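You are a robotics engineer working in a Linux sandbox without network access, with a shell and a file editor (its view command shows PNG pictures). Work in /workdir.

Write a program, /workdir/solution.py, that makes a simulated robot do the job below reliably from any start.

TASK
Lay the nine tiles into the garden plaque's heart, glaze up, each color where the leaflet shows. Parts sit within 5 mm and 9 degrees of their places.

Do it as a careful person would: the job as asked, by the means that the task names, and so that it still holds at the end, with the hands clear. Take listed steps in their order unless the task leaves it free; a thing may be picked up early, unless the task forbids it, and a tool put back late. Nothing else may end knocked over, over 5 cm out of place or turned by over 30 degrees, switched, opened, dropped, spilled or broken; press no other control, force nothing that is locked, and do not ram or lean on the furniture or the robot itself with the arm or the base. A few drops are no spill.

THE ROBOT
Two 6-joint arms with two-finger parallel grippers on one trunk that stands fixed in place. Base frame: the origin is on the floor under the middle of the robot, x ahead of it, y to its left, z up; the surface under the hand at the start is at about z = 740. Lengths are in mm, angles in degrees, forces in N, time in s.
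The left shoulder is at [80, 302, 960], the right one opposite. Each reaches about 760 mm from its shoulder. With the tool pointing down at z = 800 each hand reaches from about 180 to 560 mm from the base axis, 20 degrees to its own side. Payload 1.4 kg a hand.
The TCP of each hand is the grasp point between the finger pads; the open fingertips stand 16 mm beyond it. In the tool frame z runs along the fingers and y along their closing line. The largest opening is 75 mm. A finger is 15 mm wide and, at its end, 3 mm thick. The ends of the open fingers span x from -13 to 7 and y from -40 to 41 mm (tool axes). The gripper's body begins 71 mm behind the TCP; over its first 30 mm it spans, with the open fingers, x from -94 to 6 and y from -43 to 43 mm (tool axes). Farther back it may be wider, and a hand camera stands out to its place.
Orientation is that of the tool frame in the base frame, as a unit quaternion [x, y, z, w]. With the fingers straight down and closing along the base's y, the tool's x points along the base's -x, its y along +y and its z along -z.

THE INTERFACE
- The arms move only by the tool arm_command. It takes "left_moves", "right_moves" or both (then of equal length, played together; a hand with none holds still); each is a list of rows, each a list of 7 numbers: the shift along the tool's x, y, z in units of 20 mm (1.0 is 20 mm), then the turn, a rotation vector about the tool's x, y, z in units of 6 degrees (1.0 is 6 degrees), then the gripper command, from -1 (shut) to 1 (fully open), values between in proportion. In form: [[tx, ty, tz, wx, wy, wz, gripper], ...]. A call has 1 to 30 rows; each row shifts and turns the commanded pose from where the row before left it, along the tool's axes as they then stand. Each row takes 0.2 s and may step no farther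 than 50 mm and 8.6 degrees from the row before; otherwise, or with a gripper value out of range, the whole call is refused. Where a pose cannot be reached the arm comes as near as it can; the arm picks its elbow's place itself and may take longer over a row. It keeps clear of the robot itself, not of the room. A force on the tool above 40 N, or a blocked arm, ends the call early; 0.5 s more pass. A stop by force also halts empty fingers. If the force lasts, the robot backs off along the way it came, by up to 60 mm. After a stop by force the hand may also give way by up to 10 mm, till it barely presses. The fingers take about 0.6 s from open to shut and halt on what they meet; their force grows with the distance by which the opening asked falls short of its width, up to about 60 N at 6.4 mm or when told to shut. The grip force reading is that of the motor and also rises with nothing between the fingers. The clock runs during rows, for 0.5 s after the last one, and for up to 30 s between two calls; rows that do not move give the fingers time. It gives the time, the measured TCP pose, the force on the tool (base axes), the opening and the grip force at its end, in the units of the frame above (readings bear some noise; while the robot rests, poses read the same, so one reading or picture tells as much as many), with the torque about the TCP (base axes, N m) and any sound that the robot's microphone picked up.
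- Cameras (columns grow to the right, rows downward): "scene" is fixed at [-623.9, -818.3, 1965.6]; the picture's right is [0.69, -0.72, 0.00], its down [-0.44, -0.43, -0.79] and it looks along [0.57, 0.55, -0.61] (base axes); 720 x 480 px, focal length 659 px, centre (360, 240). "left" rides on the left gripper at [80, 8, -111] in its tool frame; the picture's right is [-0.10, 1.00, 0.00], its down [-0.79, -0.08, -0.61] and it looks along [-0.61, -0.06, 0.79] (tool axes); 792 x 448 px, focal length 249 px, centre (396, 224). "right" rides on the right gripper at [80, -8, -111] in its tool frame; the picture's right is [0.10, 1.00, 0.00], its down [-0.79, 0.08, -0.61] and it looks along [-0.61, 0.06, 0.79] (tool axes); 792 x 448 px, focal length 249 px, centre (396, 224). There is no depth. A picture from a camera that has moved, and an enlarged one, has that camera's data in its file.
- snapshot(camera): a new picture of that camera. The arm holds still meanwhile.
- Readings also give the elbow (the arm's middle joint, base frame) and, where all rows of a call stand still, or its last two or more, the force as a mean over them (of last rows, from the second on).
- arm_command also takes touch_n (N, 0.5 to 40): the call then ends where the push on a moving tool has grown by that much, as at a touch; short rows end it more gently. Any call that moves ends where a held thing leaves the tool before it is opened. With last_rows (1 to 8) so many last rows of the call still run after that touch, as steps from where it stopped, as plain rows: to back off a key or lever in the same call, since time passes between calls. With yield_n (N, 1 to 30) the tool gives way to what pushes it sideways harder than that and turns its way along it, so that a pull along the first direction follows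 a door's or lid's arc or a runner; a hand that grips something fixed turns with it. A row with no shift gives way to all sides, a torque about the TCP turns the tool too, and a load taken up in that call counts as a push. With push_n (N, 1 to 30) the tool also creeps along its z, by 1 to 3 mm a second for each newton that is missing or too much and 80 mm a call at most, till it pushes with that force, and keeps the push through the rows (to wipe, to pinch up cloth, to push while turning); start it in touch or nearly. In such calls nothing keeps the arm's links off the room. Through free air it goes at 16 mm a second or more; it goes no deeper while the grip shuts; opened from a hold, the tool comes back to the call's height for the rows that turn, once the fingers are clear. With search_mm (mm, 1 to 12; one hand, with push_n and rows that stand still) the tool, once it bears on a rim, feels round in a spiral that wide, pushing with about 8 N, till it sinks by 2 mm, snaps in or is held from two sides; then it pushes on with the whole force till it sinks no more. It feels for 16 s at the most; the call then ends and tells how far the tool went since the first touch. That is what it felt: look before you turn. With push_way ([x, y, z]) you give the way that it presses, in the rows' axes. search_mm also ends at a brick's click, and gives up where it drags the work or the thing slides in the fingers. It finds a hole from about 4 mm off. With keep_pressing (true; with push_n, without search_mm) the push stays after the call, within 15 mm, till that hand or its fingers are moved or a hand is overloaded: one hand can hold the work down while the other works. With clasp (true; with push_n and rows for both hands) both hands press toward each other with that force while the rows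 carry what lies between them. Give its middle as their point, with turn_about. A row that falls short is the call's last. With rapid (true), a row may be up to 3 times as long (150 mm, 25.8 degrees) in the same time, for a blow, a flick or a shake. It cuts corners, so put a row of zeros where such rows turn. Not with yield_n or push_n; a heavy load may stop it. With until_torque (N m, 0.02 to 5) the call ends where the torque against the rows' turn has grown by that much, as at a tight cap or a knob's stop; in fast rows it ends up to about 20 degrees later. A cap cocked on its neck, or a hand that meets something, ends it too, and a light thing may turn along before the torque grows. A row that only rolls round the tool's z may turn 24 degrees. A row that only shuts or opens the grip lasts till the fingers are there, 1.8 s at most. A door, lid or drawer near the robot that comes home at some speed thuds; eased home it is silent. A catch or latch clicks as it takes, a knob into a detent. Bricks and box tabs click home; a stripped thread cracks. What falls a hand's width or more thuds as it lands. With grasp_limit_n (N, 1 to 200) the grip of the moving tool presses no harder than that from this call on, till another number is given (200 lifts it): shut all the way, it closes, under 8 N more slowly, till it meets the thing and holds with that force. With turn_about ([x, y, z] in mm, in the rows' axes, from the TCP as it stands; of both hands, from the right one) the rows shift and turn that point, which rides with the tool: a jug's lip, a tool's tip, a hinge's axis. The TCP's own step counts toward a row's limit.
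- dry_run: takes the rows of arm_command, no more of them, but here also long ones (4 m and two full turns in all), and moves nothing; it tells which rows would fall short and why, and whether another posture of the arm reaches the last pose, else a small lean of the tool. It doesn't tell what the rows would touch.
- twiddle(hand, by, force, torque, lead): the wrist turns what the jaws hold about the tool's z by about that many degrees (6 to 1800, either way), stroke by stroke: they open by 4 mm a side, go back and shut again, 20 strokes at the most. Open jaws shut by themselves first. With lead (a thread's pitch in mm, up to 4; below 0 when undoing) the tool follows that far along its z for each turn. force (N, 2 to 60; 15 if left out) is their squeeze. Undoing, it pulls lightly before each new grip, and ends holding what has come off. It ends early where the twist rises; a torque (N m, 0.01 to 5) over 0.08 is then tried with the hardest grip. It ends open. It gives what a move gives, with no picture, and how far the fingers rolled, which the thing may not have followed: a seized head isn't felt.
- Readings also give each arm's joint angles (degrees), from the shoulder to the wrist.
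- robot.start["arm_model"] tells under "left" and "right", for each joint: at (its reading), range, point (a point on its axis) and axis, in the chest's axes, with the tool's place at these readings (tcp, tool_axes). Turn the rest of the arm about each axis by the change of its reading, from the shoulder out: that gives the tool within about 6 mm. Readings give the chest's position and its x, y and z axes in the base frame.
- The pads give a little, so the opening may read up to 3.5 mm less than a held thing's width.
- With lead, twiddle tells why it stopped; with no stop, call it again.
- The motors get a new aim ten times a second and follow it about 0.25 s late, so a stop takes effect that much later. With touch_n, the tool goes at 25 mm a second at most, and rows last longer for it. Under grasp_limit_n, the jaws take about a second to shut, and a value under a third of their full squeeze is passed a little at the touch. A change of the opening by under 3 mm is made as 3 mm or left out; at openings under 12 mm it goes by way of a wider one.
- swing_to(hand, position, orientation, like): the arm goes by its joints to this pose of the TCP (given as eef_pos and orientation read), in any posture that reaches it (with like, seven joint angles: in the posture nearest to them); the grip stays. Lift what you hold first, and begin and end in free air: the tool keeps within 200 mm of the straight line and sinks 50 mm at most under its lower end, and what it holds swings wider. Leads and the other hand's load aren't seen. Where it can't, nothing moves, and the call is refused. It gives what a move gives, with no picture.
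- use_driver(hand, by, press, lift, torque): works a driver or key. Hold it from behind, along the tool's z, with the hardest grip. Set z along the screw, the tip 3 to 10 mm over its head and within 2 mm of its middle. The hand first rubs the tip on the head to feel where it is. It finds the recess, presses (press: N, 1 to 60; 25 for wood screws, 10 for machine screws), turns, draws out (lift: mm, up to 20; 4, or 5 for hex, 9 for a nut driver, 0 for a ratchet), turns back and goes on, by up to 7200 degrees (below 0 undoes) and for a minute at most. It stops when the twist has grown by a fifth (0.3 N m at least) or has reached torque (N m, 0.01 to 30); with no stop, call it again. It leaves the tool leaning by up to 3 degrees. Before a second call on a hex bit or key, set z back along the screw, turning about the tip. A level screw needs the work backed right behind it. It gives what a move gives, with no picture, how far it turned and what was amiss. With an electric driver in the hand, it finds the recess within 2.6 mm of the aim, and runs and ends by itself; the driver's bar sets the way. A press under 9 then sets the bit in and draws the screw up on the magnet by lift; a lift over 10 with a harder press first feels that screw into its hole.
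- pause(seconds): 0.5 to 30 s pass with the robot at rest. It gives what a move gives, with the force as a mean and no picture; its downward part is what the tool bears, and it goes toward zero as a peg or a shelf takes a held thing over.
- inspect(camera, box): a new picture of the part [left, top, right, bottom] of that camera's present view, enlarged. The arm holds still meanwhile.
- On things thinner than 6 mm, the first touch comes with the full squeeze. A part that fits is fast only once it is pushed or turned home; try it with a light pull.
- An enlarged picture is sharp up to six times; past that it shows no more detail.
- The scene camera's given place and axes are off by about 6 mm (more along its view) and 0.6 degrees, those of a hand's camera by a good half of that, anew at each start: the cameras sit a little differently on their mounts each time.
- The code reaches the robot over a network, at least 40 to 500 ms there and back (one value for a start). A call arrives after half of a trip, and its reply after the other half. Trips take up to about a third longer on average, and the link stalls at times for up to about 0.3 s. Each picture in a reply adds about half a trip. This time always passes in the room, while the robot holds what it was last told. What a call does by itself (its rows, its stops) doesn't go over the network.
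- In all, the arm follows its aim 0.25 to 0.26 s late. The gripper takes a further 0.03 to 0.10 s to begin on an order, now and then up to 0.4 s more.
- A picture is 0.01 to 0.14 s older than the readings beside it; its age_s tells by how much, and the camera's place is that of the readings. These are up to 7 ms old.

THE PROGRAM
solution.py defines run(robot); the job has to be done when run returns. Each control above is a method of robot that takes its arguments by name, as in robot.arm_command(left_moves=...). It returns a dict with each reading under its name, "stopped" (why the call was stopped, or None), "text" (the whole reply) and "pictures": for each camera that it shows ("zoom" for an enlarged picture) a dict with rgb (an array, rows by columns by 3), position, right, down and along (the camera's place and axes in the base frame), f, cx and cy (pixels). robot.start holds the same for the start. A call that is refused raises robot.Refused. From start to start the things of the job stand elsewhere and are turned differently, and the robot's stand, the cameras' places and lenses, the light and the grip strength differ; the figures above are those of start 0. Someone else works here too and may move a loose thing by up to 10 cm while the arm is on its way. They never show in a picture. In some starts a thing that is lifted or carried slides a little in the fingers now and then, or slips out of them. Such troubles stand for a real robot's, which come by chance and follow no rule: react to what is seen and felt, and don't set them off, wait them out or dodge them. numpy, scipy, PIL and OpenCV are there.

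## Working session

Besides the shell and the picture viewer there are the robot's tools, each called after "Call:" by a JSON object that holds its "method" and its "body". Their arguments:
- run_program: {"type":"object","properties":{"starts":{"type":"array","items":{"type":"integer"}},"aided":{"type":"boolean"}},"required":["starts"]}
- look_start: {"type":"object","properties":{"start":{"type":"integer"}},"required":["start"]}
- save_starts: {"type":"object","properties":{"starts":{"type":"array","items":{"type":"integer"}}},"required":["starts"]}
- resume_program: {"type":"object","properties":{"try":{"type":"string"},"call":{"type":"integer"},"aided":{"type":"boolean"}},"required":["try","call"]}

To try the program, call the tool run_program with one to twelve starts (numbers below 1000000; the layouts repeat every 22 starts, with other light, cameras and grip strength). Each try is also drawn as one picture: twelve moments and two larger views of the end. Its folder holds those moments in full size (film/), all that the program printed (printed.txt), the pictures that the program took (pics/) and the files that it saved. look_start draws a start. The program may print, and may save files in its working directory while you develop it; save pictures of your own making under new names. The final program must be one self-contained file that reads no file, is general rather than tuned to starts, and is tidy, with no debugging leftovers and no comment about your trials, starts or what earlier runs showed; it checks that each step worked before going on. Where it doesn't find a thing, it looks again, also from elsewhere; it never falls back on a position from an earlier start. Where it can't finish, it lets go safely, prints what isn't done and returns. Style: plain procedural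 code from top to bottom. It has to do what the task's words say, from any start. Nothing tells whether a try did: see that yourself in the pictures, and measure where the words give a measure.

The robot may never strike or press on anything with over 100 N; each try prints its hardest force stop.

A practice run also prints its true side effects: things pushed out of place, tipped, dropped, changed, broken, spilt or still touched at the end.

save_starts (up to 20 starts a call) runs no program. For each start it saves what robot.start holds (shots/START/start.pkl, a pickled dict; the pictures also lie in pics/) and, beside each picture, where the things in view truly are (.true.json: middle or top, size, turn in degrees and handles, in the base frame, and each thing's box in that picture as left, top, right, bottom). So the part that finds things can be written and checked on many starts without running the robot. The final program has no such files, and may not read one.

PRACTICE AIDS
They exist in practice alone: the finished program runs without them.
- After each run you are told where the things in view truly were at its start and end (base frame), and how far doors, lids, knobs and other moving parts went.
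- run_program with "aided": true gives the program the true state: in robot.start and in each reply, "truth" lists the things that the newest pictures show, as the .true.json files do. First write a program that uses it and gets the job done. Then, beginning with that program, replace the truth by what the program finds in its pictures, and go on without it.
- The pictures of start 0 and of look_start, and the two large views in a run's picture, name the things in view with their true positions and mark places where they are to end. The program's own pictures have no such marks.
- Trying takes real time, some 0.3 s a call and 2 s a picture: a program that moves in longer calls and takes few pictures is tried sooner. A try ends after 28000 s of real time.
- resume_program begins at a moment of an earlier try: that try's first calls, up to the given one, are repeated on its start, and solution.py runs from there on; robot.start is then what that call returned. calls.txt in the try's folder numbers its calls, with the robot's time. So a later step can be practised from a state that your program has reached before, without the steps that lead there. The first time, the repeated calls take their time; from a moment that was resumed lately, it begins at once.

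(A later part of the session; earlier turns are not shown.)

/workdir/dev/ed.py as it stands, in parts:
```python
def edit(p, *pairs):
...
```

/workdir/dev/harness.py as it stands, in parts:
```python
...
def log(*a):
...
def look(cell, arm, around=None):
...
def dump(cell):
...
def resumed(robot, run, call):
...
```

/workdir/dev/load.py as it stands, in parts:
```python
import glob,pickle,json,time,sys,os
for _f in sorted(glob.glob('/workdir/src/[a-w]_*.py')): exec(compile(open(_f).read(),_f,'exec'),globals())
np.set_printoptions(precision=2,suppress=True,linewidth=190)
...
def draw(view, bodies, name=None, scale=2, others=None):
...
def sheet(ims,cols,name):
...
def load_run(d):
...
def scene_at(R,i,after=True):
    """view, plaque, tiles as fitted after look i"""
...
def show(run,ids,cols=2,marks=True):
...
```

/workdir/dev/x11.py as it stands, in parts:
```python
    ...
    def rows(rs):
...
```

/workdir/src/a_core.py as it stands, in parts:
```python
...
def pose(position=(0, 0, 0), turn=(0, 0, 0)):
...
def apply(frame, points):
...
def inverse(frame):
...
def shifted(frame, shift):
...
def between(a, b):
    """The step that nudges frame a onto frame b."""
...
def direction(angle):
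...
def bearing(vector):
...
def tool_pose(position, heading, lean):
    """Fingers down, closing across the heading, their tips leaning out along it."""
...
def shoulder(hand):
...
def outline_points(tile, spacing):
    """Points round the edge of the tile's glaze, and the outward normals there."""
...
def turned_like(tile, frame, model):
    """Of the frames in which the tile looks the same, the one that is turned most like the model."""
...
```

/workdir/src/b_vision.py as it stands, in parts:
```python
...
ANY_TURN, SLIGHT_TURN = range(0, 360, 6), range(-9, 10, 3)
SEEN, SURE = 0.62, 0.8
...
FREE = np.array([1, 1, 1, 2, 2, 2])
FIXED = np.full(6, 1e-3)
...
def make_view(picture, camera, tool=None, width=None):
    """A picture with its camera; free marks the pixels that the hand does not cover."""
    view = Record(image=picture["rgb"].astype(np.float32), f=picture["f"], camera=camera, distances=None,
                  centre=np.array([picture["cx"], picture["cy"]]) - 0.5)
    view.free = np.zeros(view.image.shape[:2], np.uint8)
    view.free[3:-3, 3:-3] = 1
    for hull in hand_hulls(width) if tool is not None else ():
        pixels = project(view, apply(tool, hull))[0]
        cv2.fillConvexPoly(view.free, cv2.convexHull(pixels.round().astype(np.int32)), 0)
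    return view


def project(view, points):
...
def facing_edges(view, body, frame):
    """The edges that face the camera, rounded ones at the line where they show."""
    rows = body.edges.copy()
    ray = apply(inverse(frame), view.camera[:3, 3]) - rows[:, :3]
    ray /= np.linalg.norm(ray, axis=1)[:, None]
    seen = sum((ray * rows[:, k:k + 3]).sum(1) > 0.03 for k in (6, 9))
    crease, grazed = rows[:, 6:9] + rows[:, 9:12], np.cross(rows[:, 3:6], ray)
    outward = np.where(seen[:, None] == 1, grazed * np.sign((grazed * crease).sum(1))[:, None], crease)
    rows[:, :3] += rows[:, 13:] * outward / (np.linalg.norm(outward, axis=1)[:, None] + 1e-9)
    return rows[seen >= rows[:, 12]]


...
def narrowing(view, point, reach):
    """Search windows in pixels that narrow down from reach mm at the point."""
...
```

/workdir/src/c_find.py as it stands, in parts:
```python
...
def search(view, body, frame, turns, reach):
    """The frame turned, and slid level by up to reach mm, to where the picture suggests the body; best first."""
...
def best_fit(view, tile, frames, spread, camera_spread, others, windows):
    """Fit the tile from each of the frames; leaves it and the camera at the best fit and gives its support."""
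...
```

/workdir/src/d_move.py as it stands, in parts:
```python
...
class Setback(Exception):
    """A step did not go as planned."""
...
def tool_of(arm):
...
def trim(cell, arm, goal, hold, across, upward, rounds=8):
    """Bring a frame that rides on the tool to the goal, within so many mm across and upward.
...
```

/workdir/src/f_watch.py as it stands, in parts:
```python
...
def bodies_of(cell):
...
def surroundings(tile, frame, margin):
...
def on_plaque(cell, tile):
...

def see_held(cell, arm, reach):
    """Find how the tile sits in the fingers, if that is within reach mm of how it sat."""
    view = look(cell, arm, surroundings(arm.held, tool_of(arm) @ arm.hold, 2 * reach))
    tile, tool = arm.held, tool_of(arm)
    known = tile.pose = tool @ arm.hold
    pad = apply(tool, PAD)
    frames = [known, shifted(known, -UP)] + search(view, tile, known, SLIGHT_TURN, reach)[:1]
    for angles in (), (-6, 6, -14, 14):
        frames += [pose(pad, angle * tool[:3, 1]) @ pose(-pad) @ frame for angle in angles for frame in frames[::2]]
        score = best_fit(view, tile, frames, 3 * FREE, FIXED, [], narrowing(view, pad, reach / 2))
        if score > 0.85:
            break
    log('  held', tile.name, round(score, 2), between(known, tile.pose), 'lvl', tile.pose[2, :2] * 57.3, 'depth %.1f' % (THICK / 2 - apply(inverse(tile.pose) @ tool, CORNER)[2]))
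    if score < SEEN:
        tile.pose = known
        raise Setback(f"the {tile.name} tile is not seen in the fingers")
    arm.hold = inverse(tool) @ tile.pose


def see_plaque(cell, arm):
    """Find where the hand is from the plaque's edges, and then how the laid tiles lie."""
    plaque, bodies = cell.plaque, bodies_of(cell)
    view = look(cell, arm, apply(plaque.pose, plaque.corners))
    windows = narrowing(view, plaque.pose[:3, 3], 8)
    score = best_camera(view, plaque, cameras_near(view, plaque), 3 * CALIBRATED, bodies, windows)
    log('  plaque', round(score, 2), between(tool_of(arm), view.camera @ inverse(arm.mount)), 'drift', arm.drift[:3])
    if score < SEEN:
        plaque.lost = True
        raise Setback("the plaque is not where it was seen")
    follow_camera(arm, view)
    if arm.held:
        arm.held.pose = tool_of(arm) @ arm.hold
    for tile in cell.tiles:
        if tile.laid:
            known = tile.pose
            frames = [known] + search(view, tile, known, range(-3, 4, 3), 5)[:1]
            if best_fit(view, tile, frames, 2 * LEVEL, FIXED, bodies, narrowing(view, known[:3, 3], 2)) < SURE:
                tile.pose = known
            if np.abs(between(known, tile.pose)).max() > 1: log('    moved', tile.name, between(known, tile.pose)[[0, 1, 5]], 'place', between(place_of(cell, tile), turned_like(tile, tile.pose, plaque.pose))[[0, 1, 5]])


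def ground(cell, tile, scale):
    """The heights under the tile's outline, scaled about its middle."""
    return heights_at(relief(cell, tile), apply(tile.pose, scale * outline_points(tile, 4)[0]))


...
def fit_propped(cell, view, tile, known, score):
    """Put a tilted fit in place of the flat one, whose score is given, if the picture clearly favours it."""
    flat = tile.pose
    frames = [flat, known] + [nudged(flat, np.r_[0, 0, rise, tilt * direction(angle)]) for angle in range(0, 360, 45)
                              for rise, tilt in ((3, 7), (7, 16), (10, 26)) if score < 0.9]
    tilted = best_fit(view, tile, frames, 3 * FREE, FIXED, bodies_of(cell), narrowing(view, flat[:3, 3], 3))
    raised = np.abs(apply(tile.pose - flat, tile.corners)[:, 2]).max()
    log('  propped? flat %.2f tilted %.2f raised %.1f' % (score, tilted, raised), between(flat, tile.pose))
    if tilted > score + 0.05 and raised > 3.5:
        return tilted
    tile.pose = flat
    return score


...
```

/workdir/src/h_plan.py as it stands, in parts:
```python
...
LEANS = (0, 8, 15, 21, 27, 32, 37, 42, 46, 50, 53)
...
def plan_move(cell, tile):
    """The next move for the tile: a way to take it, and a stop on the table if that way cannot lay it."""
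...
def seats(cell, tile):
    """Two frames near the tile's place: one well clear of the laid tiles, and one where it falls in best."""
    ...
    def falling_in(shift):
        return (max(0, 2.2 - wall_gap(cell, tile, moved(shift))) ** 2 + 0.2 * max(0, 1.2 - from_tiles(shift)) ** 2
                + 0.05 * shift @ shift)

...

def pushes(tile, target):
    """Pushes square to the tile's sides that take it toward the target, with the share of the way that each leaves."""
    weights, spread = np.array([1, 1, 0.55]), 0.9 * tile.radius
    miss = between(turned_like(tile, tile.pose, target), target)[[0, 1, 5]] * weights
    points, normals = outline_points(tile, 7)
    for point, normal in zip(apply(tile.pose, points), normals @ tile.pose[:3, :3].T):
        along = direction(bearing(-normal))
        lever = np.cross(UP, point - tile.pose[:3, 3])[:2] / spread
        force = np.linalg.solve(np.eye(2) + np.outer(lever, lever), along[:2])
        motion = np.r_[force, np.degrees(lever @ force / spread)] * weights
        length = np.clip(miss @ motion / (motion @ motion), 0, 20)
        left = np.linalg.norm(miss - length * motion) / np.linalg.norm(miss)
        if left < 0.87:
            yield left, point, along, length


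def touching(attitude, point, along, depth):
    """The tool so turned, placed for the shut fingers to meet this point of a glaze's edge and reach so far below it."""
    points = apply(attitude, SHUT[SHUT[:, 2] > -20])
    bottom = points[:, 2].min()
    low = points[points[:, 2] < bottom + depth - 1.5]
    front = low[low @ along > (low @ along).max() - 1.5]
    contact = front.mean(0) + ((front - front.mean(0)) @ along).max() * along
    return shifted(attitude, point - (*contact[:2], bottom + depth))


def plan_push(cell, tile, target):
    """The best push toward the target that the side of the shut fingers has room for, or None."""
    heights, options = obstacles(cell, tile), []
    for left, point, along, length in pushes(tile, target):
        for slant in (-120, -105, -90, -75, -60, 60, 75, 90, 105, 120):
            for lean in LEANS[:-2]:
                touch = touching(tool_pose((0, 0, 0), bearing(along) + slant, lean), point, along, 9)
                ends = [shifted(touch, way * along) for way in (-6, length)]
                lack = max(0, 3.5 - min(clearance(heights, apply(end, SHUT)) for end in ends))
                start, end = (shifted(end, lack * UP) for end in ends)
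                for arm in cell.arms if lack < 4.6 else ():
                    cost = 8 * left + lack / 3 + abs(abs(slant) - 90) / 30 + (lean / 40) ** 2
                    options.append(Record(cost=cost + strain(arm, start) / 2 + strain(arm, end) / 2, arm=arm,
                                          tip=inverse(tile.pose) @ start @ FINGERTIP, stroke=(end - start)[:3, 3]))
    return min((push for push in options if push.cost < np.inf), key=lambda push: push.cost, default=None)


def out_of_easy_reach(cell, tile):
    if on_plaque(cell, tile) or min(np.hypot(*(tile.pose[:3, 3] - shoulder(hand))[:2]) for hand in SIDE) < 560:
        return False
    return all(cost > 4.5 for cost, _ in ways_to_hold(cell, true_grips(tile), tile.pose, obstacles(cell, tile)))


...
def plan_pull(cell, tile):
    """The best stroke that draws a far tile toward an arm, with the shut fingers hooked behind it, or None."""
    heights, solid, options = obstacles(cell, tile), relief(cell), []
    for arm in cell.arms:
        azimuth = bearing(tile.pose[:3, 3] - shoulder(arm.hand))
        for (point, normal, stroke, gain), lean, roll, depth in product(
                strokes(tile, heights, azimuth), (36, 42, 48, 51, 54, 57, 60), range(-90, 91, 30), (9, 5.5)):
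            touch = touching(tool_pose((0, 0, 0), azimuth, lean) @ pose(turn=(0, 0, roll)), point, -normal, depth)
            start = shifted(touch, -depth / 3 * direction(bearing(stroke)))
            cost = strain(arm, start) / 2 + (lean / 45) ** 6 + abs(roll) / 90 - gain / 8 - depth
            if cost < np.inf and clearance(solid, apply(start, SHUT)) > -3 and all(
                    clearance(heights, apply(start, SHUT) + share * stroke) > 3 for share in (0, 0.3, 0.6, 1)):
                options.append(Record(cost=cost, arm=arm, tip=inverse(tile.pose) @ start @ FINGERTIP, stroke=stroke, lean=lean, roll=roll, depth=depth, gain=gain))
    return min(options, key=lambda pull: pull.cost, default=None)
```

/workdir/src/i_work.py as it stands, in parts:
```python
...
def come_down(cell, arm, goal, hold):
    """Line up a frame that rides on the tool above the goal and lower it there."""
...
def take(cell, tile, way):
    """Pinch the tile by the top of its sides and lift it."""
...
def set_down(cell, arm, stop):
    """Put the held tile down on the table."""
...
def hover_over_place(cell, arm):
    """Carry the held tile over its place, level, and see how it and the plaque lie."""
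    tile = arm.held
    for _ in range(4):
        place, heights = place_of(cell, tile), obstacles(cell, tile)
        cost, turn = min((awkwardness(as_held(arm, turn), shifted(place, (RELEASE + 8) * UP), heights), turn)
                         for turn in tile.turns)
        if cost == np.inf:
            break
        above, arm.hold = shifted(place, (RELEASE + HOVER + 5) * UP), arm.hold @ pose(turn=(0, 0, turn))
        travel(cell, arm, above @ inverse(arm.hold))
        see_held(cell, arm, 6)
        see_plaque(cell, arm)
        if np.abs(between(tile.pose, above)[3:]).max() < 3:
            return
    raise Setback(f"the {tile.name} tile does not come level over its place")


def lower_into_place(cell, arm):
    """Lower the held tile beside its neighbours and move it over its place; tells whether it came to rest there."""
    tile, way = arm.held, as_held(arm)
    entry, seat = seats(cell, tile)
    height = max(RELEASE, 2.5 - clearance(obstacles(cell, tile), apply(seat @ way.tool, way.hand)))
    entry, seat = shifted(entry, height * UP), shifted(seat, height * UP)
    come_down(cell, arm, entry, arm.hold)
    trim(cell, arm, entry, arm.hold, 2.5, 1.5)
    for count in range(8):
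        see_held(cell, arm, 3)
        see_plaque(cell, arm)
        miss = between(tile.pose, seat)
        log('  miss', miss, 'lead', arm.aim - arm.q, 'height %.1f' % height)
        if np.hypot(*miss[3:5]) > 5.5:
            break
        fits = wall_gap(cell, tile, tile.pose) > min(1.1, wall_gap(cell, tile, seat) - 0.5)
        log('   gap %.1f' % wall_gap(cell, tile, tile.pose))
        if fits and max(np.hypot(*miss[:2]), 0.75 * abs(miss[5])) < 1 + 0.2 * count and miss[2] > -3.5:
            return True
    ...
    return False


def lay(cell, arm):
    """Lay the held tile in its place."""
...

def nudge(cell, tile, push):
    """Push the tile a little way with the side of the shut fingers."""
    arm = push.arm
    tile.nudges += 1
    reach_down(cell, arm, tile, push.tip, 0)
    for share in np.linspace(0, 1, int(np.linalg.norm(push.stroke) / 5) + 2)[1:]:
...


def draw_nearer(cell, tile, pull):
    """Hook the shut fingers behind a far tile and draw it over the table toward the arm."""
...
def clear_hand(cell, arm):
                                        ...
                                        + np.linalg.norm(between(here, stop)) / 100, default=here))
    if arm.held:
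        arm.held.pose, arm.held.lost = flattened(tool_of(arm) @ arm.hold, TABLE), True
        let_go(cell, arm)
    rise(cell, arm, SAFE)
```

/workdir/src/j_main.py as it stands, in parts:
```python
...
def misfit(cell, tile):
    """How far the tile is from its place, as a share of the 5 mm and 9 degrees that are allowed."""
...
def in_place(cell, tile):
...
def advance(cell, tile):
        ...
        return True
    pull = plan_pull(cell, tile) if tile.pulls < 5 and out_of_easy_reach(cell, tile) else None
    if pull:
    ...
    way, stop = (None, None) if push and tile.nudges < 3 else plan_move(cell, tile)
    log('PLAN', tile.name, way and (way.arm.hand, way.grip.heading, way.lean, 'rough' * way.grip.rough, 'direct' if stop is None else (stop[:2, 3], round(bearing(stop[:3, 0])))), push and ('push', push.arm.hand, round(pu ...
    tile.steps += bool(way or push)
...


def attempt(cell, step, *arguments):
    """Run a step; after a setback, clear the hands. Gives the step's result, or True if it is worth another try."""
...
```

View /workdir/tmp/a.png

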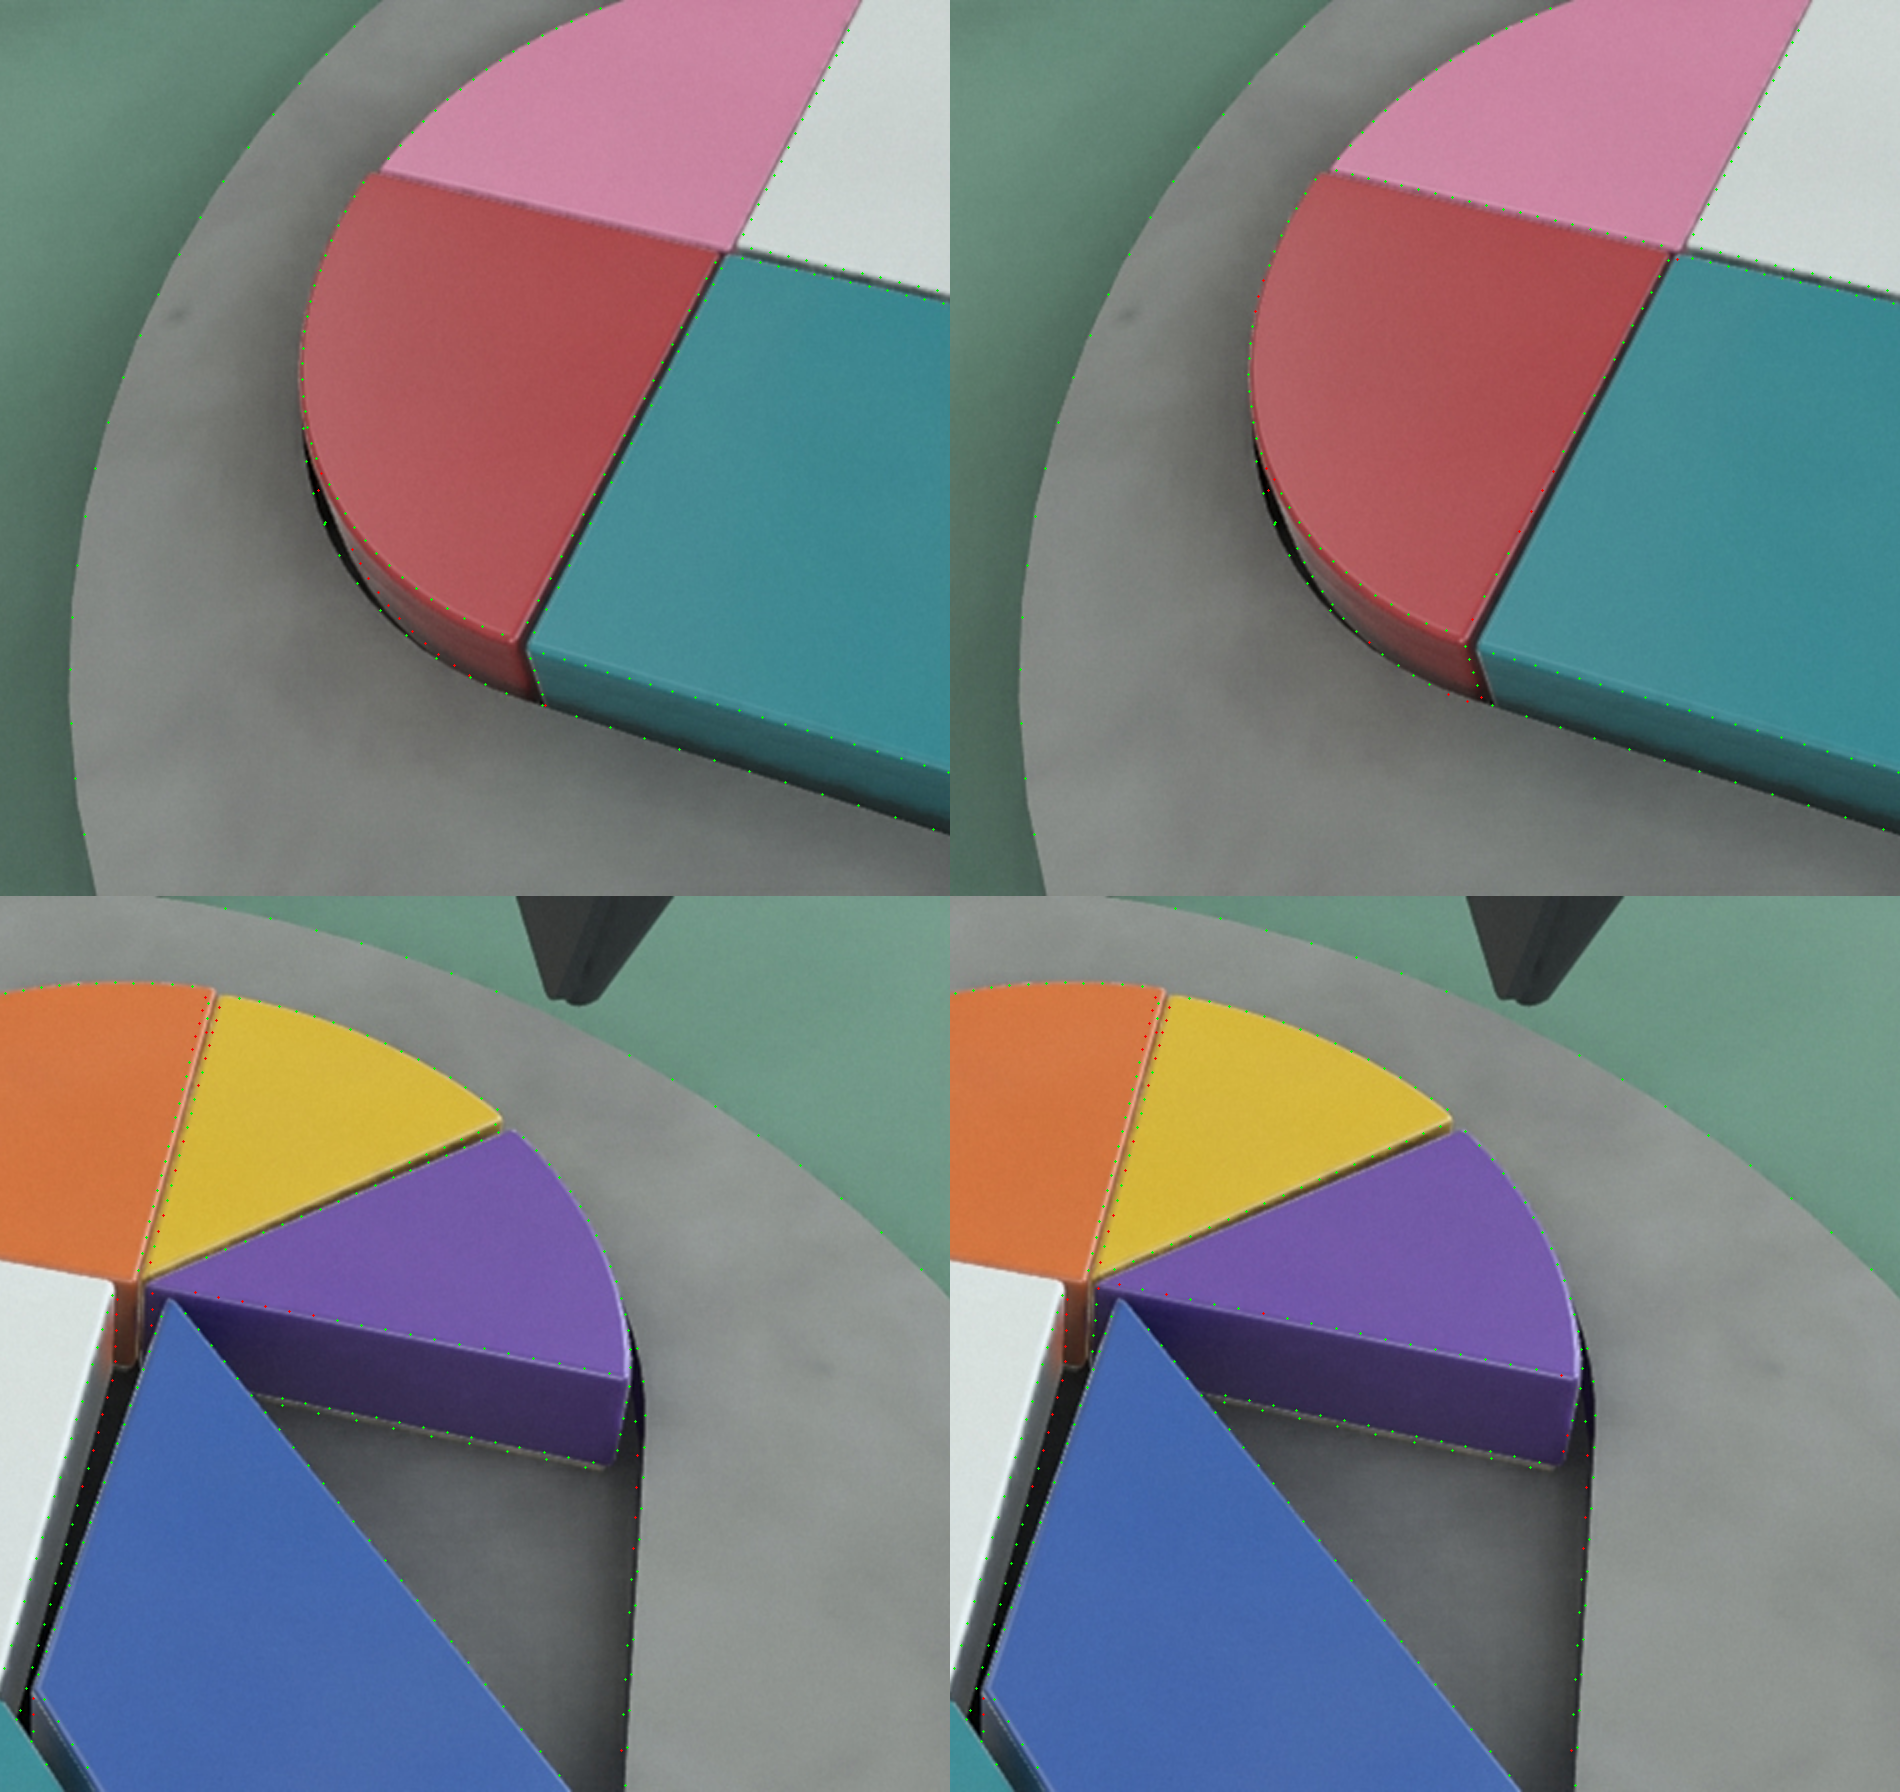

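```bash
cd /workdir/dev; cat ed.py; python3 - <<'E'
from ed import edit
S='/workdir/src/'
edit(S+'b_vision.py',
('''camera=camera, distances=None,
                  centre=np.array([picture["cx"], picture["cy"]]) - 0.5)''','''camera=camera, distances=None,
                  centre=np.array([picture["cx"], picture["cy"]]) - 0.5, creases=True)'''),
('''    """The edges that face the camera, rounded ones at the line where they show."""''','''    """The edges that face the camera, rounded ones at the line where they show; creases show both their faces."""'''),
('''    return rows[seen >= rows[:, 12]]''','''    return rows[(seen >= rows[:, 12]) & (view.creases | (seen < 2))]'''))
edit(S+'f_watch.py',
(('def see_held(','def see_plaque('),''),
('''    if arm.held:
        arm.held.pose = tool_of(arm) @ arm.hold
    for tile''','''    if arm.held:
        arm.held.pose = tool_of(arm) @ arm.hold
    for tile'''),
('''def ground(cell''','''def see_held(cell, arm, reach):
    """Find where the hand is over the plaque, and how the tile sits in it if that is within reach mm of how it sat."""
    tile = arm.held
    tile.pose = tool_of(arm) @ arm.hold
    see_plaque(cell, arm)
    view, tool, known = look(cell, arm, surroundings(tile, tile.pose, 2 * reach)), tool_of(arm), tile.pose
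    # The fingers stand beside the tile and hide none of it; gleams on its creases would mislead about its distance.
    view.free[3:-3, 3:-3], view.creases = 1, False
    pad = apply(tool, PAD)
    frames = [known, shifted(known, -UP)] + search(view, tile, known, SLIGHT_TURN, reach)[:1]
    for angles in (), (-6, 6, -14, 14):
        frames += [pose(pad, angle * tool[:3, 1]) @ pose(-pad) @ frame for angle in angles for frame in frames[::2]]
        score = best_fit(view, tile, frames, 3 * FREE, FIXED, bodies_of(cell), narrowing(view, pad, reach / 2))
        if score > 0.88:
            break
    log('  held', tile.name, round(score, 2), between(known, tile.pose), 'lvl', tile.pose[2, :2] * 57.3, 'depth %.1f' % (THICK / 2 - apply(inverse(tile.pose) @ tool, CORNER)[2]))
    if score < SEEN:
        tile.pose = known
        raise Setback(f"the {tile.name} tile is not seen in the fingers")
    arm.hold = inverse(tool) @ tile.pose


def ground(cell'''),
('''    raised = np.abs(apply(tile.pose - flat, tile.corners)[:, 2]).max()
    log('  propped? flat %.2f tilted %.2f raised %.1f' % (score, tilted, raised), between(flat, tile.pose))
    if tilted > score + 0.05 and raised > 3.5:''','''    raised = apply(tile.pose - flat, tile.corners)[:, 2]
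    log('  propped? flat %.2f tilted %.2f raised %.1f %.1f' % (score, tilted, raised.max(), raised.min()), between(flat, tile.pose))
    if tilted > score + 0.05 and (np.ptp(raised) > 3.5 or np.abs(raised).min() > 4.5):'''))
edit(S+'i_work.py',
('''        see_held(cell, arm, 6)
        see_plaque(cell, arm)
''','''        see_held(cell, arm, 6)
'''),
('''        see_held(cell, arm, 3)
        see_plaque(cell, arm)
''','''        see_held(cell, arm, 3)
        entry, seat = (shifted(frame, height * UP) for frame in seats(cell, tile))
'''),
('''    entry, seat = shifted(entry, height * UP), shifted(seat, height * UP)
    come_down(cell, arm, entry, arm.hold)
    trim(cell, arm, entry, arm.hold, 2.5, 1.5)
''','''    come_down(cell, arm, shifted(entry, height * UP), arm.hold)
    trim(cell, arm, shifted(entry, height * UP), arm.hold, 2.5, 1.5)
'''))
edit(S+'h_plan.py',
('''                + 0.05 * shift @ shift)''','''                + 0.05 * shift @ shift + max(0, np.hypot(*shift) - 1.5) ** 2)'''),
(('def pushes(','def touching('),'''def pushes(tile, target):
    """Pushes on the tile's sides, square or as far aslant as friction bears, that take it toward the target.

    Gives the share of the way that each leaves, the point and the normal of the side, and the stroke.
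    """
    weights, spread = np.array([1, 1, 0.55]), 0.9 * tile.radius
    miss = between(turned_like(tile, tile.pose, target), target)[[0, 1, 5]] * weights
    points, normals = outline_points(tile, 7)
    for (point, normal), skew in product(zip(apply(tile.pose, points), normals @ tile.pose[:3, :3].T), (0, -40, 40)):
        along = direction(bearing(-normal) + skew)
        lever = np.cross(UP, point - tile.pose[:3, 3])[:2] / spread
        force = np.linalg.solve(np.eye(2) + np.outer(lever, lever), along[:2])
        motion = np.r_[force, np.degrees(lever @ force / spread)] * weights
        length = np.clip(miss @ motion / (motion @ motion), 0, 20)
        left = np.linalg.norm(miss - length * motion) / np.linalg.norm(miss)
        if left < 0.87:
            yield left + abs(skew) / 400, point, direction(bearing(normal)), length * along


'''),
(('''    for left, point, along, length in pushes(tile, target):''','''                lack = max('''),'''    for left, point, normal, stroke in pushes(tile, target):
        for slant in (-120, -105, -90, -75, -60, 60, 75, 90, 105, 120):
            for lean in LEANS[:-2]:
                touch = touching(tool_pose((0, 0, 0), bearing(normal) + slant, lean), point, -normal, 9)
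                ends = [shifted(touch, share * stroke) for share in (6 / (stroke @ normal), 1)]
'''))
edit(S+'j_main.py',
(('''    pull = plan_pull(cell, tile) if''','''    log('PLAN', tile.name, way and'''),'''    near, far = misfit(cell, tile) < 3.5, out_of_easy_reach(cell, tile)
    push = plan_push(cell, tile, seats(cell, tile)[1]) if near else None
    way, stop = (None, None) if push and tile.nudges < 3 else plan_move(cell, tile)
    pull = plan_pull(cell, tile) if tile.pulls < 5 and (far or not (way or on_plaque(cell, tile))) else None
    if pull:
        log('PLAN', tile.name, 'pull d %d' % np.hypot(*(tile.pose[:3, 3] - shoulder(pull.arm.hand))[:2]), pull.lean, pull.roll, pull.depth, round(pull.gain))
        draw_nearer(cell, tile, pull)
        return True
'''))
E
git -C /workdir status 2>/dev/null | head -2; sed -n '/^def advance/,/^def attempt/p' ../src/j_main.py; sed -n '/^def plan_push/,/^def out_of/p' ../src/h_plan.py;  sed -n '1,45p' ../src/f_watch.py
```

```text
def edit(p, *pairs):
    p='/workdir/'+p; s=open(p).read()
    for a,b in pairs:
        if isinstance(a,tuple):
            i=s.index(a[0]); j=s.index(a[1],i) if a[1] else len(s); s=s[:i]+b+s[j:]
        else:
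            assert a in s,(p,a); s=s.replace(a,b)
    open(p,'w').write(s)
def advance(cell, tile):
    """Take one step that brings the tile nearer to its place; tells whether there was one."""
    if cell.plaque.lost or tile.lost:
        tile.steps += 1
        if cell.plaque.lost:
            regain_plaque(cell)
        else:
            find_again(cell, tile)
        return True
    pull = plan_pull(cell, tile) if tile.pulls < 5 and out_of_easy_reach(cell, tile) else None
    if pull:
        log('PLAN', tile.name, 'pull d %d' % np.hypot(*(tile.pose[:3, 3] - shoulder(pull.arm.hand))[:2]), pull.lean, pull.roll, pull.depth, round(pull.gain))
        draw_nearer(cell, tile, pull)
        return True
    near = misfit(cell, tile) < 3.5
    push = plan_push(cell, tile, seats(cell, tile)[1]) if near else None
    way, stop = (None, None) if push and tile.nudges < 3 else plan_move(cell, tile)
    log('PLAN', tile.name, way and (way.arm.hand, way.grip.heading, way.lean, 'rough' * way.grip.rough, 'direct' if stop is None else (stop[:2, 3], round(bearing(stop[:3, 0])))), push and ('push', push.arm.hand, round(push.cost, 1), push.stroke[:2], 'z %.1f' % (tile.pose @ push.tip)[2, 3], 'lean %.0f' % np.degrees(np.arccos(-push.tip[2, 2]))))
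    tile.steps += bool(way or push)
    if way:
        take(cell, tile, way)
        if stop is None:
            lay(cell, way.arm)
        else:
            set_down(cell, way.arm, stop)
    elif push:
        nudge(cell, tile, push)
    return bool(way or push)


def attempt(cell, step, *arguments):
def plan_push(cell, tile, target):
    """The best push toward the target that the side of the shut fingers has room for, or None."""
    heights, options = obstacles(cell, tile), []
    for left, point, along, length in pushes(tile, target):
        for slant in (-120, -105, -90, -75, -60, 60, 75, 90, 105, 120):
            for lean in LEANS[:-2]:
                touch = touching(tool_pose((0, 0, 0), bearing(along) + slant, lean), point, along, 9)
                ends = [shifted(touch, way * along) for way in (-6, length)]
                lack = max(0, 3.5 - min(clearance(heights, apply(end, SHUT)) for end in ends))
                start, end = (shifted(end, lack * UP) for end in ends)
                for arm in cell.arms if lack < 4.6 else ():
                    cost = 8 * left + lack / 3 + abs(abs(slant) - 90) / 30 + (lean / 40) ** 2
                    options.append(Record(cost=cost + strain(arm, start) / 2 + strain(arm, end) / 2, arm=arm,
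                                          tip=inverse(tile.pose) @ start @ FINGERTIP, stroke=(end - start)[:3, 3]))
    return min((push for push in options if push.cost < np.inf), key=lambda push: push.cost, default=None)


def out_of_easy_reach(cell, tile):


# ---------------------------------------------------------------- looking closely

def bodies_of(cell):
    return [cell.plaque, *cell.tiles]


def surroundings(tile, frame, margin):
    return apply(frame, prism(arc((0, 0), np.hypot(*tile.outline.T).max() + margin, 0, 315, 45), -THICK / 2, THICK / 2))


def follow_camera(arm, view):
    """Take the fitted camera's word for where the hand is."""
    arm.drift = arm.drift + between(tool_of(arm), view.camera @ inverse(arm.mount))


def flattened(frame, level):
    return pose((*frame[:2, 3], level + THICK / 2), (0, 0, bearing(frame[:3, 0])))


def on_plaque(cell, tile):
    return np.hypot(*(tile.pose - cell.plaque.pose)[:2, 3]) < RADIUS


def see_held(cell, arm, reach):
    """Find how the tile sits in the fingers, if that is within reach mm of how it sat."""
    view = look(cell, arm, surroundings(arm.held, tool_of(arm) @ arm.hold, 2 * reach))
    tile, tool = arm.held, tool_of(arm)
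    known = tile.pose = tool @ arm.hold
    pad = apply(tool, PAD)
    frames = [known, shifted(known, -UP)] + search(view, tile, known, SLIGHT_TURN, reach)[:1]
    for angles in (), (-6, 6, -14, 14):
        frames += [pose(pad, angle * tool[:3, 1]) @ pose(-pad) @ frame for angle in angles for frame in frames[::2]]
        score = best_fit(view, tile, frames, 3 * FREE, FIXED, [], narrowing(view, pad, reach / 2))
        if score > 0.85:
            break
    log('  held', tile.name, round(score, 2), between(known, tile.pose), 'lvl', tile.pose[2, :2] * 57.3, 'depth %.1f' % (THICK / 2 - apply(inverse(tile.pose) @ tool, CORNER)[2]))
    if score < SEEN:
        tile.pose = known
        raise Setback(f"the {tile.name} tile is not seen in the fingers")
    arm.hold = inverse(tool) @ tile.pose


def see_plaque(cell, arm):Traceback (most recent call last):
  File "<stdin>", line 3, in <module>
  File "/workdir/dev/ed.py", line 2, in edit
    p='/workdir/'+p; s=open(p).read()
                       ~~~~^^^
FileNotFoundError: [Errno 2] No such file or directory: '/workdir//workdir/src/b_vision.py'
```

```bash
cd /workdir/dev; cp -r ../src ../tmp/src_029; python3 - <<'E'
from ed import edit
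S='src/'
edit(S+'b_vision.py',
('''camera=camera, distances=None,
                  centre=np.array([picture["cx"], picture["cy"]]) - 0.5)''','''camera=camera, distances=None,
                  centre=np.array([picture["cx"], picture["cy"]]) - 0.5, creases=True)'''),
('''    """The edges that face the camera, rounded ones at the line where they show."""''','''    """The edges that face the camera, rounded ones at the line where they show; creases show both their faces."""'''),
('''    return rows[seen >= rows[:, 12]]''','''    return rows[(seen >= rows[:, 12]) & (view.creases | (seen < 2))]'''))
edit(S+'f_watch.py',
(('def see_held(','def see_plaque('),''),
('''def ground(cell''','''def see_held(cell, arm, reach):
    """Find where the hand is over the plaque, and how the tile sits in it if that is within reach mm of how it sat."""
    tile = arm.held
    tile.pose = tool_of(arm) @ arm.hold
    see_plaque(cell, arm)
    view, tool, known = look(cell, arm, surroundings(tile, tile.pose, 2 * reach)), tool_of(arm), tile.pose
    # The fingers stand beside the tile and hide none of it; gleams on its creases would mislead about its distance.
    view.free[3:-3, 3:-3], view.creases = 1, False
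    pad = apply(tool, PAD)
    frames = [known, shifted(known, -UP)] + search(view, tile, known, SLIGHT_TURN, reach)[:1]
    for angles in (), (-6, 6, -14, 14):
        frames += [pose(pad, angle * tool[:3, 1]) @ pose(-pad) @ frame for angle in angles for frame in frames[::2]]
        score = best_fit(view, tile, frames, 3 * FREE, FIXED, bodies_of(cell), narrowing(view, pad, reach / 2))
        if score > 0.88:
            break
    log('  held', tile.name, round(score, 2), between(known, tile.pose), 'lvl', tile.pose[2, :2] * 57.3, 'depth %.1f' % (THICK / 2 - apply(inverse(tile.pose) @ tool, CORNER)[2]))
    if score < SEEN:
        tile.pose = known
        raise Setback(f"the {tile.name} tile is not seen in the fingers")
    arm.hold = inverse(tool) @ tile.pose


def ground(cell'''),
('''    raised = np.abs(apply(tile.pose - flat, tile.corners)[:, 2]).max()
    log('  propped? flat %.2f tilted %.2f raised %.1f' % (score, tilted, raised), between(flat, tile.pose))
    if tilted > score + 0.05 and raised > 3.5:''','''    raised = apply(tile.pose - flat, tile.corners)[:, 2]
    log('  propped? flat %.2f tilted %.2f raised %.1f %.1f' % (score, tilted, raised.max(), raised.min()), between(flat, tile.pose))
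    if tilted > score + 0.05 and (np.ptp(raised) > 3.5 or np.abs(raised).min() > 4.5):'''))
edit(S+'i_work.py',
('''        see_held(cell, arm, 6)
        see_plaque(cell, arm)
''','''        see_held(cell, arm, 6)
'''),
('''        see_held(cell, arm, 3)
        see_plaque(cell, arm)
''','''        see_held(cell, arm, 3)
        entry, seat = (shifted(frame, height * UP) for frame in seats(cell, tile))
'''),
('''    entry, seat = shifted(entry, height * UP), shifted(seat, height * UP)
    come_down(cell, arm, entry, arm.hold)
    trim(cell, arm, entry, arm.hold, 2.5, 1.5)
''','''    come_down(cell, arm, shifted(entry, height * UP), arm.hold)
    trim(cell, arm, shifted(entry, height * UP), arm.hold, 2.5, 1.5)
'''))
edit(S+'h_plan.py',
('''                + 0.05 * shift @ shift)''','''                + 0.05 * shift @ shift + max(0, np.hypot(*shift) - 1.5) ** 2)'''),
(('def pushes(','def touching('),'''def pushes(tile, target):
    """Pushes on the tile's sides, square or as far aslant as friction bears, that take it toward the target.

    Gives the share of the way that each leaves, the point and the normal of the side, and the stroke.
    """
    weights, spread = np.array([1, 1, 0.55]), 0.9 * tile.radius
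    miss = between(turned_like(tile, tile.pose, target), target)[[0, 1, 5]] * weights
    points, normals = outline_points(tile, 7)
    for (point, normal), skew in product(zip(apply(tile.pose, points), normals @ tile.pose[:3, :3].T), (0, -40, 40)):
        along = direction(bearing(-normal) + skew)
        lever = np.cross(UP, point - tile.pose[:3, 3])[:2] / spread
        force = np.linalg.solve(np.eye(2) + np.outer(lever, lever), along[:2])
        motion = np.r_[force, np.degrees(lever @ force / spread)] * weights
        length = np.clip(miss @ motion / (motion @ motion), 0, 20)
        left = np.linalg.norm(miss - length * motion) / np.linalg.norm(miss)
        if left < 0.87:
            yield left + abs(skew) / 400, point, direction(bearing(normal)), length * along


'''),
(('''    for left, point, along, length in pushes(tile, target):''','''                lack = max('''),'''    for left, point, normal, stroke in pushes(tile, target):
        for slant in (-120, -105, -90, -75, -60, 60, 75, 90, 105, 120):
            for lean in LEANS[:-2]:
                touch = touching(tool_pose((0, 0, 0), bearing(normal) + slant, lean), point, -normal, 9)
                ends = [shifted(touch, share * stroke) for share in (6 / (stroke @ normal), 1)]
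'''))
edit(S+'j_main.py',
(('''    pull = plan_pull(cell, tile) if''','''def attempt('''),'''    push = plan_push(cell, tile, seats(cell, tile)[1]) if misfit(cell, tile) < 3.5 else None
    way, stop = (None, None) if push and tile.nudges < 3 else plan_move(cell, tile)
    hard_to_take = not on_plaque(cell, tile) and (not way or out_of_easy_reach(cell, tile))
    pull = plan_pull(cell, tile) if hard_to_take and tile.pulls < 5 else None
    log('PLAN', tile.name, way and (way.arm.hand, way.grip.heading, way.lean, 'rough' * way.grip.rough, 'direct' if stop is None else (stop[:2, 3], round(bearing(stop[:3, 0])))), push and ('push', push.arm.hand, round(push.cost, 1), push.stroke[:2], 'z %.1f' % (tile.pose @ push.tip)[2, 3], 'lean %.0f' % np.degrees(np.arccos(-push.tip[2, 2]))), pull and ('pull d %d' % np.hypot(*(tile.pose[:3, 3] - shoulder(pull.arm.hand))[:2])))
    if pull:
        draw_nearer(cell, tile, pull)
    elif way:
        move(cell, tile, way, stop)
    elif push:
        nudge(cell, tile, push)
    return bool(pull or way or push)


'''))
edit(S+'i_work.py',
('''def nudge(cell''','''def move(cell, tile, way, stop):
    """Take the tile and lay it in its place, or put it down at the stop."""
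    tile.steps += 1
    take(cell, tile, way)
    if stop is None:
        lay(cell, way.arm)
    else:
        set_down(cell, way.arm, stop)


def nudge(cell'''),
('''    tile.nudges += 1
''','''    tile.steps, tile.nudges = tile.steps + 1, tile.nudges + 1
'''))
edit(S+'h_plan.py',
('''    if on_plaque(cell, tile) or min(''','''    if min('''),
(''', stroke=stroke, lean=lean, roll=roll, depth=depth, gain=gain))''',''', stroke=stroke))'''))
E
cat > x16.py <<'E'
def run(robot):
    cell = resumed(robot, '029_start0', 546)
    try:
        tile = [t for t in cell.tiles if t.name == 'yellow'][0]
        for k in range(3):
            if not in_place(cell, tile): attempt(cell, advance, tile)
    except Exception:
        log(traceback.format_exc()); print('EXC', traceback.format_exc()[-300:])
    dump(cell)
E
./build.sh x16
```

```text
(no output)
```

Call:
{"method": "resume_program", "body": {"try": "029_start0", "call": 546, "aided": true}}

```text
start 0: the program ran to its end; ended at 1179 s after 76 calls; force stops 0; side effects: none; picture: runs/032_start0/film.png
truly, at the start (base frame, mm): teal mosaic tile middle [350.0, 309.0, 747.0], turned -9.0 degrees; orange mosaic tile middle [445.0, 375.0, 747.0], turned -142.0 degrees; green mosaic tile middle [685.0, 405.0, 747.0], turned 87.0 degrees; yellow mosaic tile middle [604.0, 328.0, 747.0], turned -25.0 degrees; pink mosaic tile middle [412.0, 541.0, 747.0], turned -139.0 degrees; blue mosaic tile middle [339.0, -201.0, 747.0], turned -73.0 degrees; red mosaic tile middle [482.0, -195.0, 747.0], turned -89.0 degrees; purple mosaic tile middle [502.0, -126.0, 747.0], turned 70.0 degrees; white mosaic tile middle [602.0, -191.0, 747.0], turned -65.0 degrees; green candle jar middle [465.0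, -515.0, 771.0], turned -90.0 degrees; purple candle jar middle [515.0, -430.0, 771.0], turned -90.0 degrees; blue candle jar middle [560.0, -515.0, 771.0], turned -90.0 degrees; garden plaque middle [515.0, 100.0, 749.0], turned -90.0 degrees; wick bar middle [575.0, -600.0, 748.0], turned 2.0 degrees; wick bar middle [580.0, -648.0, 748.0], turned -1.0 degrees
truly, at the end (base frame, mm): teal mosaic tile middle [479.0, 120.0, 760.0], turned -44.0 degrees; orange mosaic tile middle [445.0, 375.0, 747.0], turned -142.0 degrees; green mosaic tile middle [495.0, 63.0, 760.0], turned -44.0 degrees; yellow mosaic tile middle [538.0, 34.0, 760.0], turned -45.0 degrees; pink mosaic tile middle [571.0, 139.0, 760.0], turned -45.0 degrees; blue mosaic tile middle [478.0, 82.0, 760.0], turned -45.0 degrees; red mosaic tile middle [534.0, 176.0, 760.0], turned -45.0 degrees; purple mosaic tile middle [528.0, 31.0, 760.0], turned -45.0 degrees; white mosaic tile middle [535.0, 101.0, 760.0], turned -45.0 degrees; garden plaque middle [515.0, 100.0, 749.0], turned -90.0 degrees; leaflet middle [776.0, 95.0, 873.0], turned -92.0 degrees; green candle jar middle [465.0, -515.0, 771.0], turned -90.0 degrees; purple candle jar middle [515.0, -430.0, 771.0], turned -90.0 degrees; blue candle jar middle [560.0, -515.0, 771.0], turned -90.0 degrees; wick bar middle [575.0, -600.0, 748.0], turned 2.0 degrees; wick bar middle [580.0, -648.0, 748.0], turned -1.0 degrees
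```

```bash
cd /workdir; grep -v "plaque\|propped" runs/032_start0/log.txt | cut -c1-190
```

```text
   0.0 MARK yellow call 546 cpu 1
   0.0   entry [ 2.68 -0.02] seat [-0.34  0.82] wall 2.2 tiles 1.5
   0.0 PLAN yellow None ('push', 'left', np.float64(4.5), array([ -1.19, -13.27]), 'z 758.0', 'lean 27') None
1073.0 look 0 left f=277 call 549
1073.0 look 1 left f=650 call 550
1073.0   locate yellow 1.0 [-0.02 -0.07 -0.    0.   -0.    0.01] cam [ 0. -0. -0.] place [-1.87  6.39  0.    0.41]
1077.3 look 2 left f=248 call 552
1077.3 look 3 left f=819 call 553
1077.3   locate yellow 1.0 [-0.28  0.1   0.   -0.    0.   -0.09] cam [ 0. -0. -0.] place [-2.07  6.48  0.    0.36]
1084.1   down [ 2.54 -2.33  3.12 -0.75 -1.65 -0.11] lead [-0.2   0.68 -0.11 -0.63  0.06 -0.15]
1084.1 look 4 left f=248 call 557
1084.1 look 5 left f=975 call 558
1084.1   locate yellow 0.92 [-0.13  0.01 -0.    0.    0.   -0.2 ] cam [ 0.  0. -0.] place [-1.94  6.49 -0.    0.35]
1090.3   at rest [-0.93  0.31  0.11 -0.2  -0.63 -0.25] lead [ 0.03 -0.01 -0.02  0.22  0.07 -0.14]
1093.3   pushed [ 0.51 -0.79  0.28] lead [ 0.21 -0.06  0.   -0.12  0.07 -0.1 ]
1094.8   pushed [ 0.59 -1.31  0.03] lead [ 0.21 -0.12  0.12 -0.36  0.05 -0.18]
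1102.2   pushed [-0.13  0.18 -1.39] lead [ 0.16 -0.11  0.07 -0.04 -0.23 -0.02]
1108.1 look 6 left f=248 call 573
1108.1     moved yellow [-0.21 -1.25  0.08] place [-2.15  5.24  0.43]
1108.1 look 7 left f=714 call 574
1108.1   locate yellow 1.0 [-0.1   0.06  0.   -0.   -0.   -0.14] cam [ 0. -0. -0.] place [-2.25  5.3   0.    0.3 ]
1108.1 MARK yellow call 574 cpu 9
1108.1   entry [ 2.13 -0.37] seat [-0.34  0.82] wall 2.2 tiles 1.9
1108.1 PLAN yellow None ('push', 'left', np.float64(5.3), array([ -1.1 , -12.14]), 'z 758.0', 'lean 27') None
1113.8 look 8 left f=276 call 577
1113.8 look 9 left f=650 call 578
1113.8   locate yellow 1.0 [-0.11 -0.04 -0.    0.   -0.   -0.01] cam [ 0. -0. -0.] place [-2.29  5.27  0.    0.32]
1117.6 look 10 left f=248 call 580
1117.6 look 11 left f=814 call 581
1117.6   locate yellow 1.0 [ 0.16 -0.17  0.   -0.    0.   -0.12] cam [-0.  0. -0.] place [-2.02  5.07  0.    0.3 ]
1122.9   down [-1.37  0.16 -0.55 -0.49 -0.52  0.26] lead [-0.25  0.9  -0.01  0.06 -0.04  0.23]
1122.9 look 12 left f=248 call 584
1122.9     moved red [ 1.26 -0.   -0.45] place [ 0.72 -0.47 -0.8 ]
1122.9 look 13 left f=943 call 585
1122.9   locate yellow 1.0 [ 0.06 -0.09  0.   -0.    0.   -0.23] cam [ 0. -0. -0.] place [-2.23  5.28  0.    0.29]
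1126.4   at rest [-0.71  0.08 -0.17 -0.38 -0.58 -0.09] lead [-0.22  0.01 -0.24  0.42 -0.04  0.1 ]
1130.8   pushed [-0.37 -1.19 -0.18] lead [ 0.16 -0.05 -0.27  0.05  0.07 -0.16]
1133.8   pushed [-0.5  -0.42 -1.57] lead [ 0.24 -0.03 -0.2  -0.1  -0.04 -0.04]
1136.8   pushed [ 0.07  0.27 -0.81] lead [ 0.21 -0.03 -0.3   0.22  0.06 -0.12]
1142.7 look 14 left f=248 call 597
1142.7 look 15 left f=719 call 598
1142.7   locate yellow 1.0 [-0.16  0.13 -0.    0.   -0.    0.04] cam [ 0. -0. -0.] place [-2.52  5.16  0.    0.31]
1142.7 MARK yellow call 598 cpu 16
1142.7   entry [ 2.03 -0.01] seat [-0.34  0.82] wall 2.2 tiles 2.1
1142.7 PLAN yellow None ('push', 'left', np.float64(5.8), array([ -1.08, -11.98]), 'z 758.0', 'lean 27') None
1148.0 look 16 left f=280 call 601
1148.0 look 17 left f=652 call 602
1148.0   locate yellow 0.98 [-0.08  0.02 -0.    0.   -0.    0.  ] cam [ 0. -0. -0.] place [-2.49  5.13  0.    0.33]
1152.1 look 18 left f=248 call 604
1152.1 look 19 left f=814 call 605
1152.1   locate yellow 1.0 [ 0.32 -0.27 -0.    0.    0.    0.11] cam [-0.  0.  0.] place [-1.96  4.87 -0.    0.47]
1157.7   down [-1.48  0.21 -1.21 -0.36 -0.55  0.22] lead [-0.23  0.91  0.2  -0.52 -0.01  0.14]
1157.7 look 20 left f=248 call 608
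1157.7 look 21 left f=938 call 609
1157.7   locate yellow 1.0 [ 0.1  -0.14  0.   -0.   -0.    0.08] cam [ 0. -0. -0.] place [-2.23  5.01  0.    0.37]
1162.9   at rest [-0.26 -0.12 -0.93 -0.54 -0.8   0.12] lead [-0.15 -0.06  0.28 -0.35  0.    0.11]
1165.9   pushed [-0.74 -1.21 -0.02] lead [ 0.14 -0.04 -0.2   0.27  0.   -0.2 ]
1168.9   pushed [-0.03  0.04 -1.59] lead [ 0.24 -0.03  0.11 -0.28  0.09 -0.23]
1171.8   pushed [-0.31  0.01 -0.09] lead [ 0.23 -0.09 -0.12  0.25  0.11 -0.06]
1177.7 look 22 left f=248 call 621
1177.7 look 23 left f=741 call 622
1177.7   locate yellow 1.0 [-0.24  0.2  -0.    0.   -0.   -0.01] cam [ 0. -0. -0.] place [-2.72  5.05  0.    0.39]
```

```bash
cd /workdir/dev; python3 - <<'E'
exec(open('load.py').read())
R=load_run('032_start0');ims=[]
for i in (5,21):
    v,B=scene_at(R,i);im=draw(v,B,scale=2)
    e=R['looks'][i];tool=v.camera@inverse(e['mount'])
    for p in project(v,apply(tool,SHUT[SHUT[:,2]>-3]))[0]: cv2.circle(im,tuple(np.int32(p*2)),2,(255,0,255),-1)
    ims.append(im[::-1,::-1])
    t=[b for b in B if b.name=='yellow'][0]
    print(apply(inverse(t.pose)@tool,CORNER), bearing((inverse(t.pose)@tool)[:3,1]), t.outline[[0,1,-1]])
sheet(ims,1,'a')
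E
```

```text
[-20.24  23.52  -4.35] 105.21680180659942 [[-30.23  12.52]
 [  5.49 -23.2 ]
 [ 20.29  12.52]]
[-15.2   24.53  -0.23] 104.84378486675844 [[-30.23  12.52]
 [  5.49 -23.2 ]
 [ 20.29  12.52]]
```

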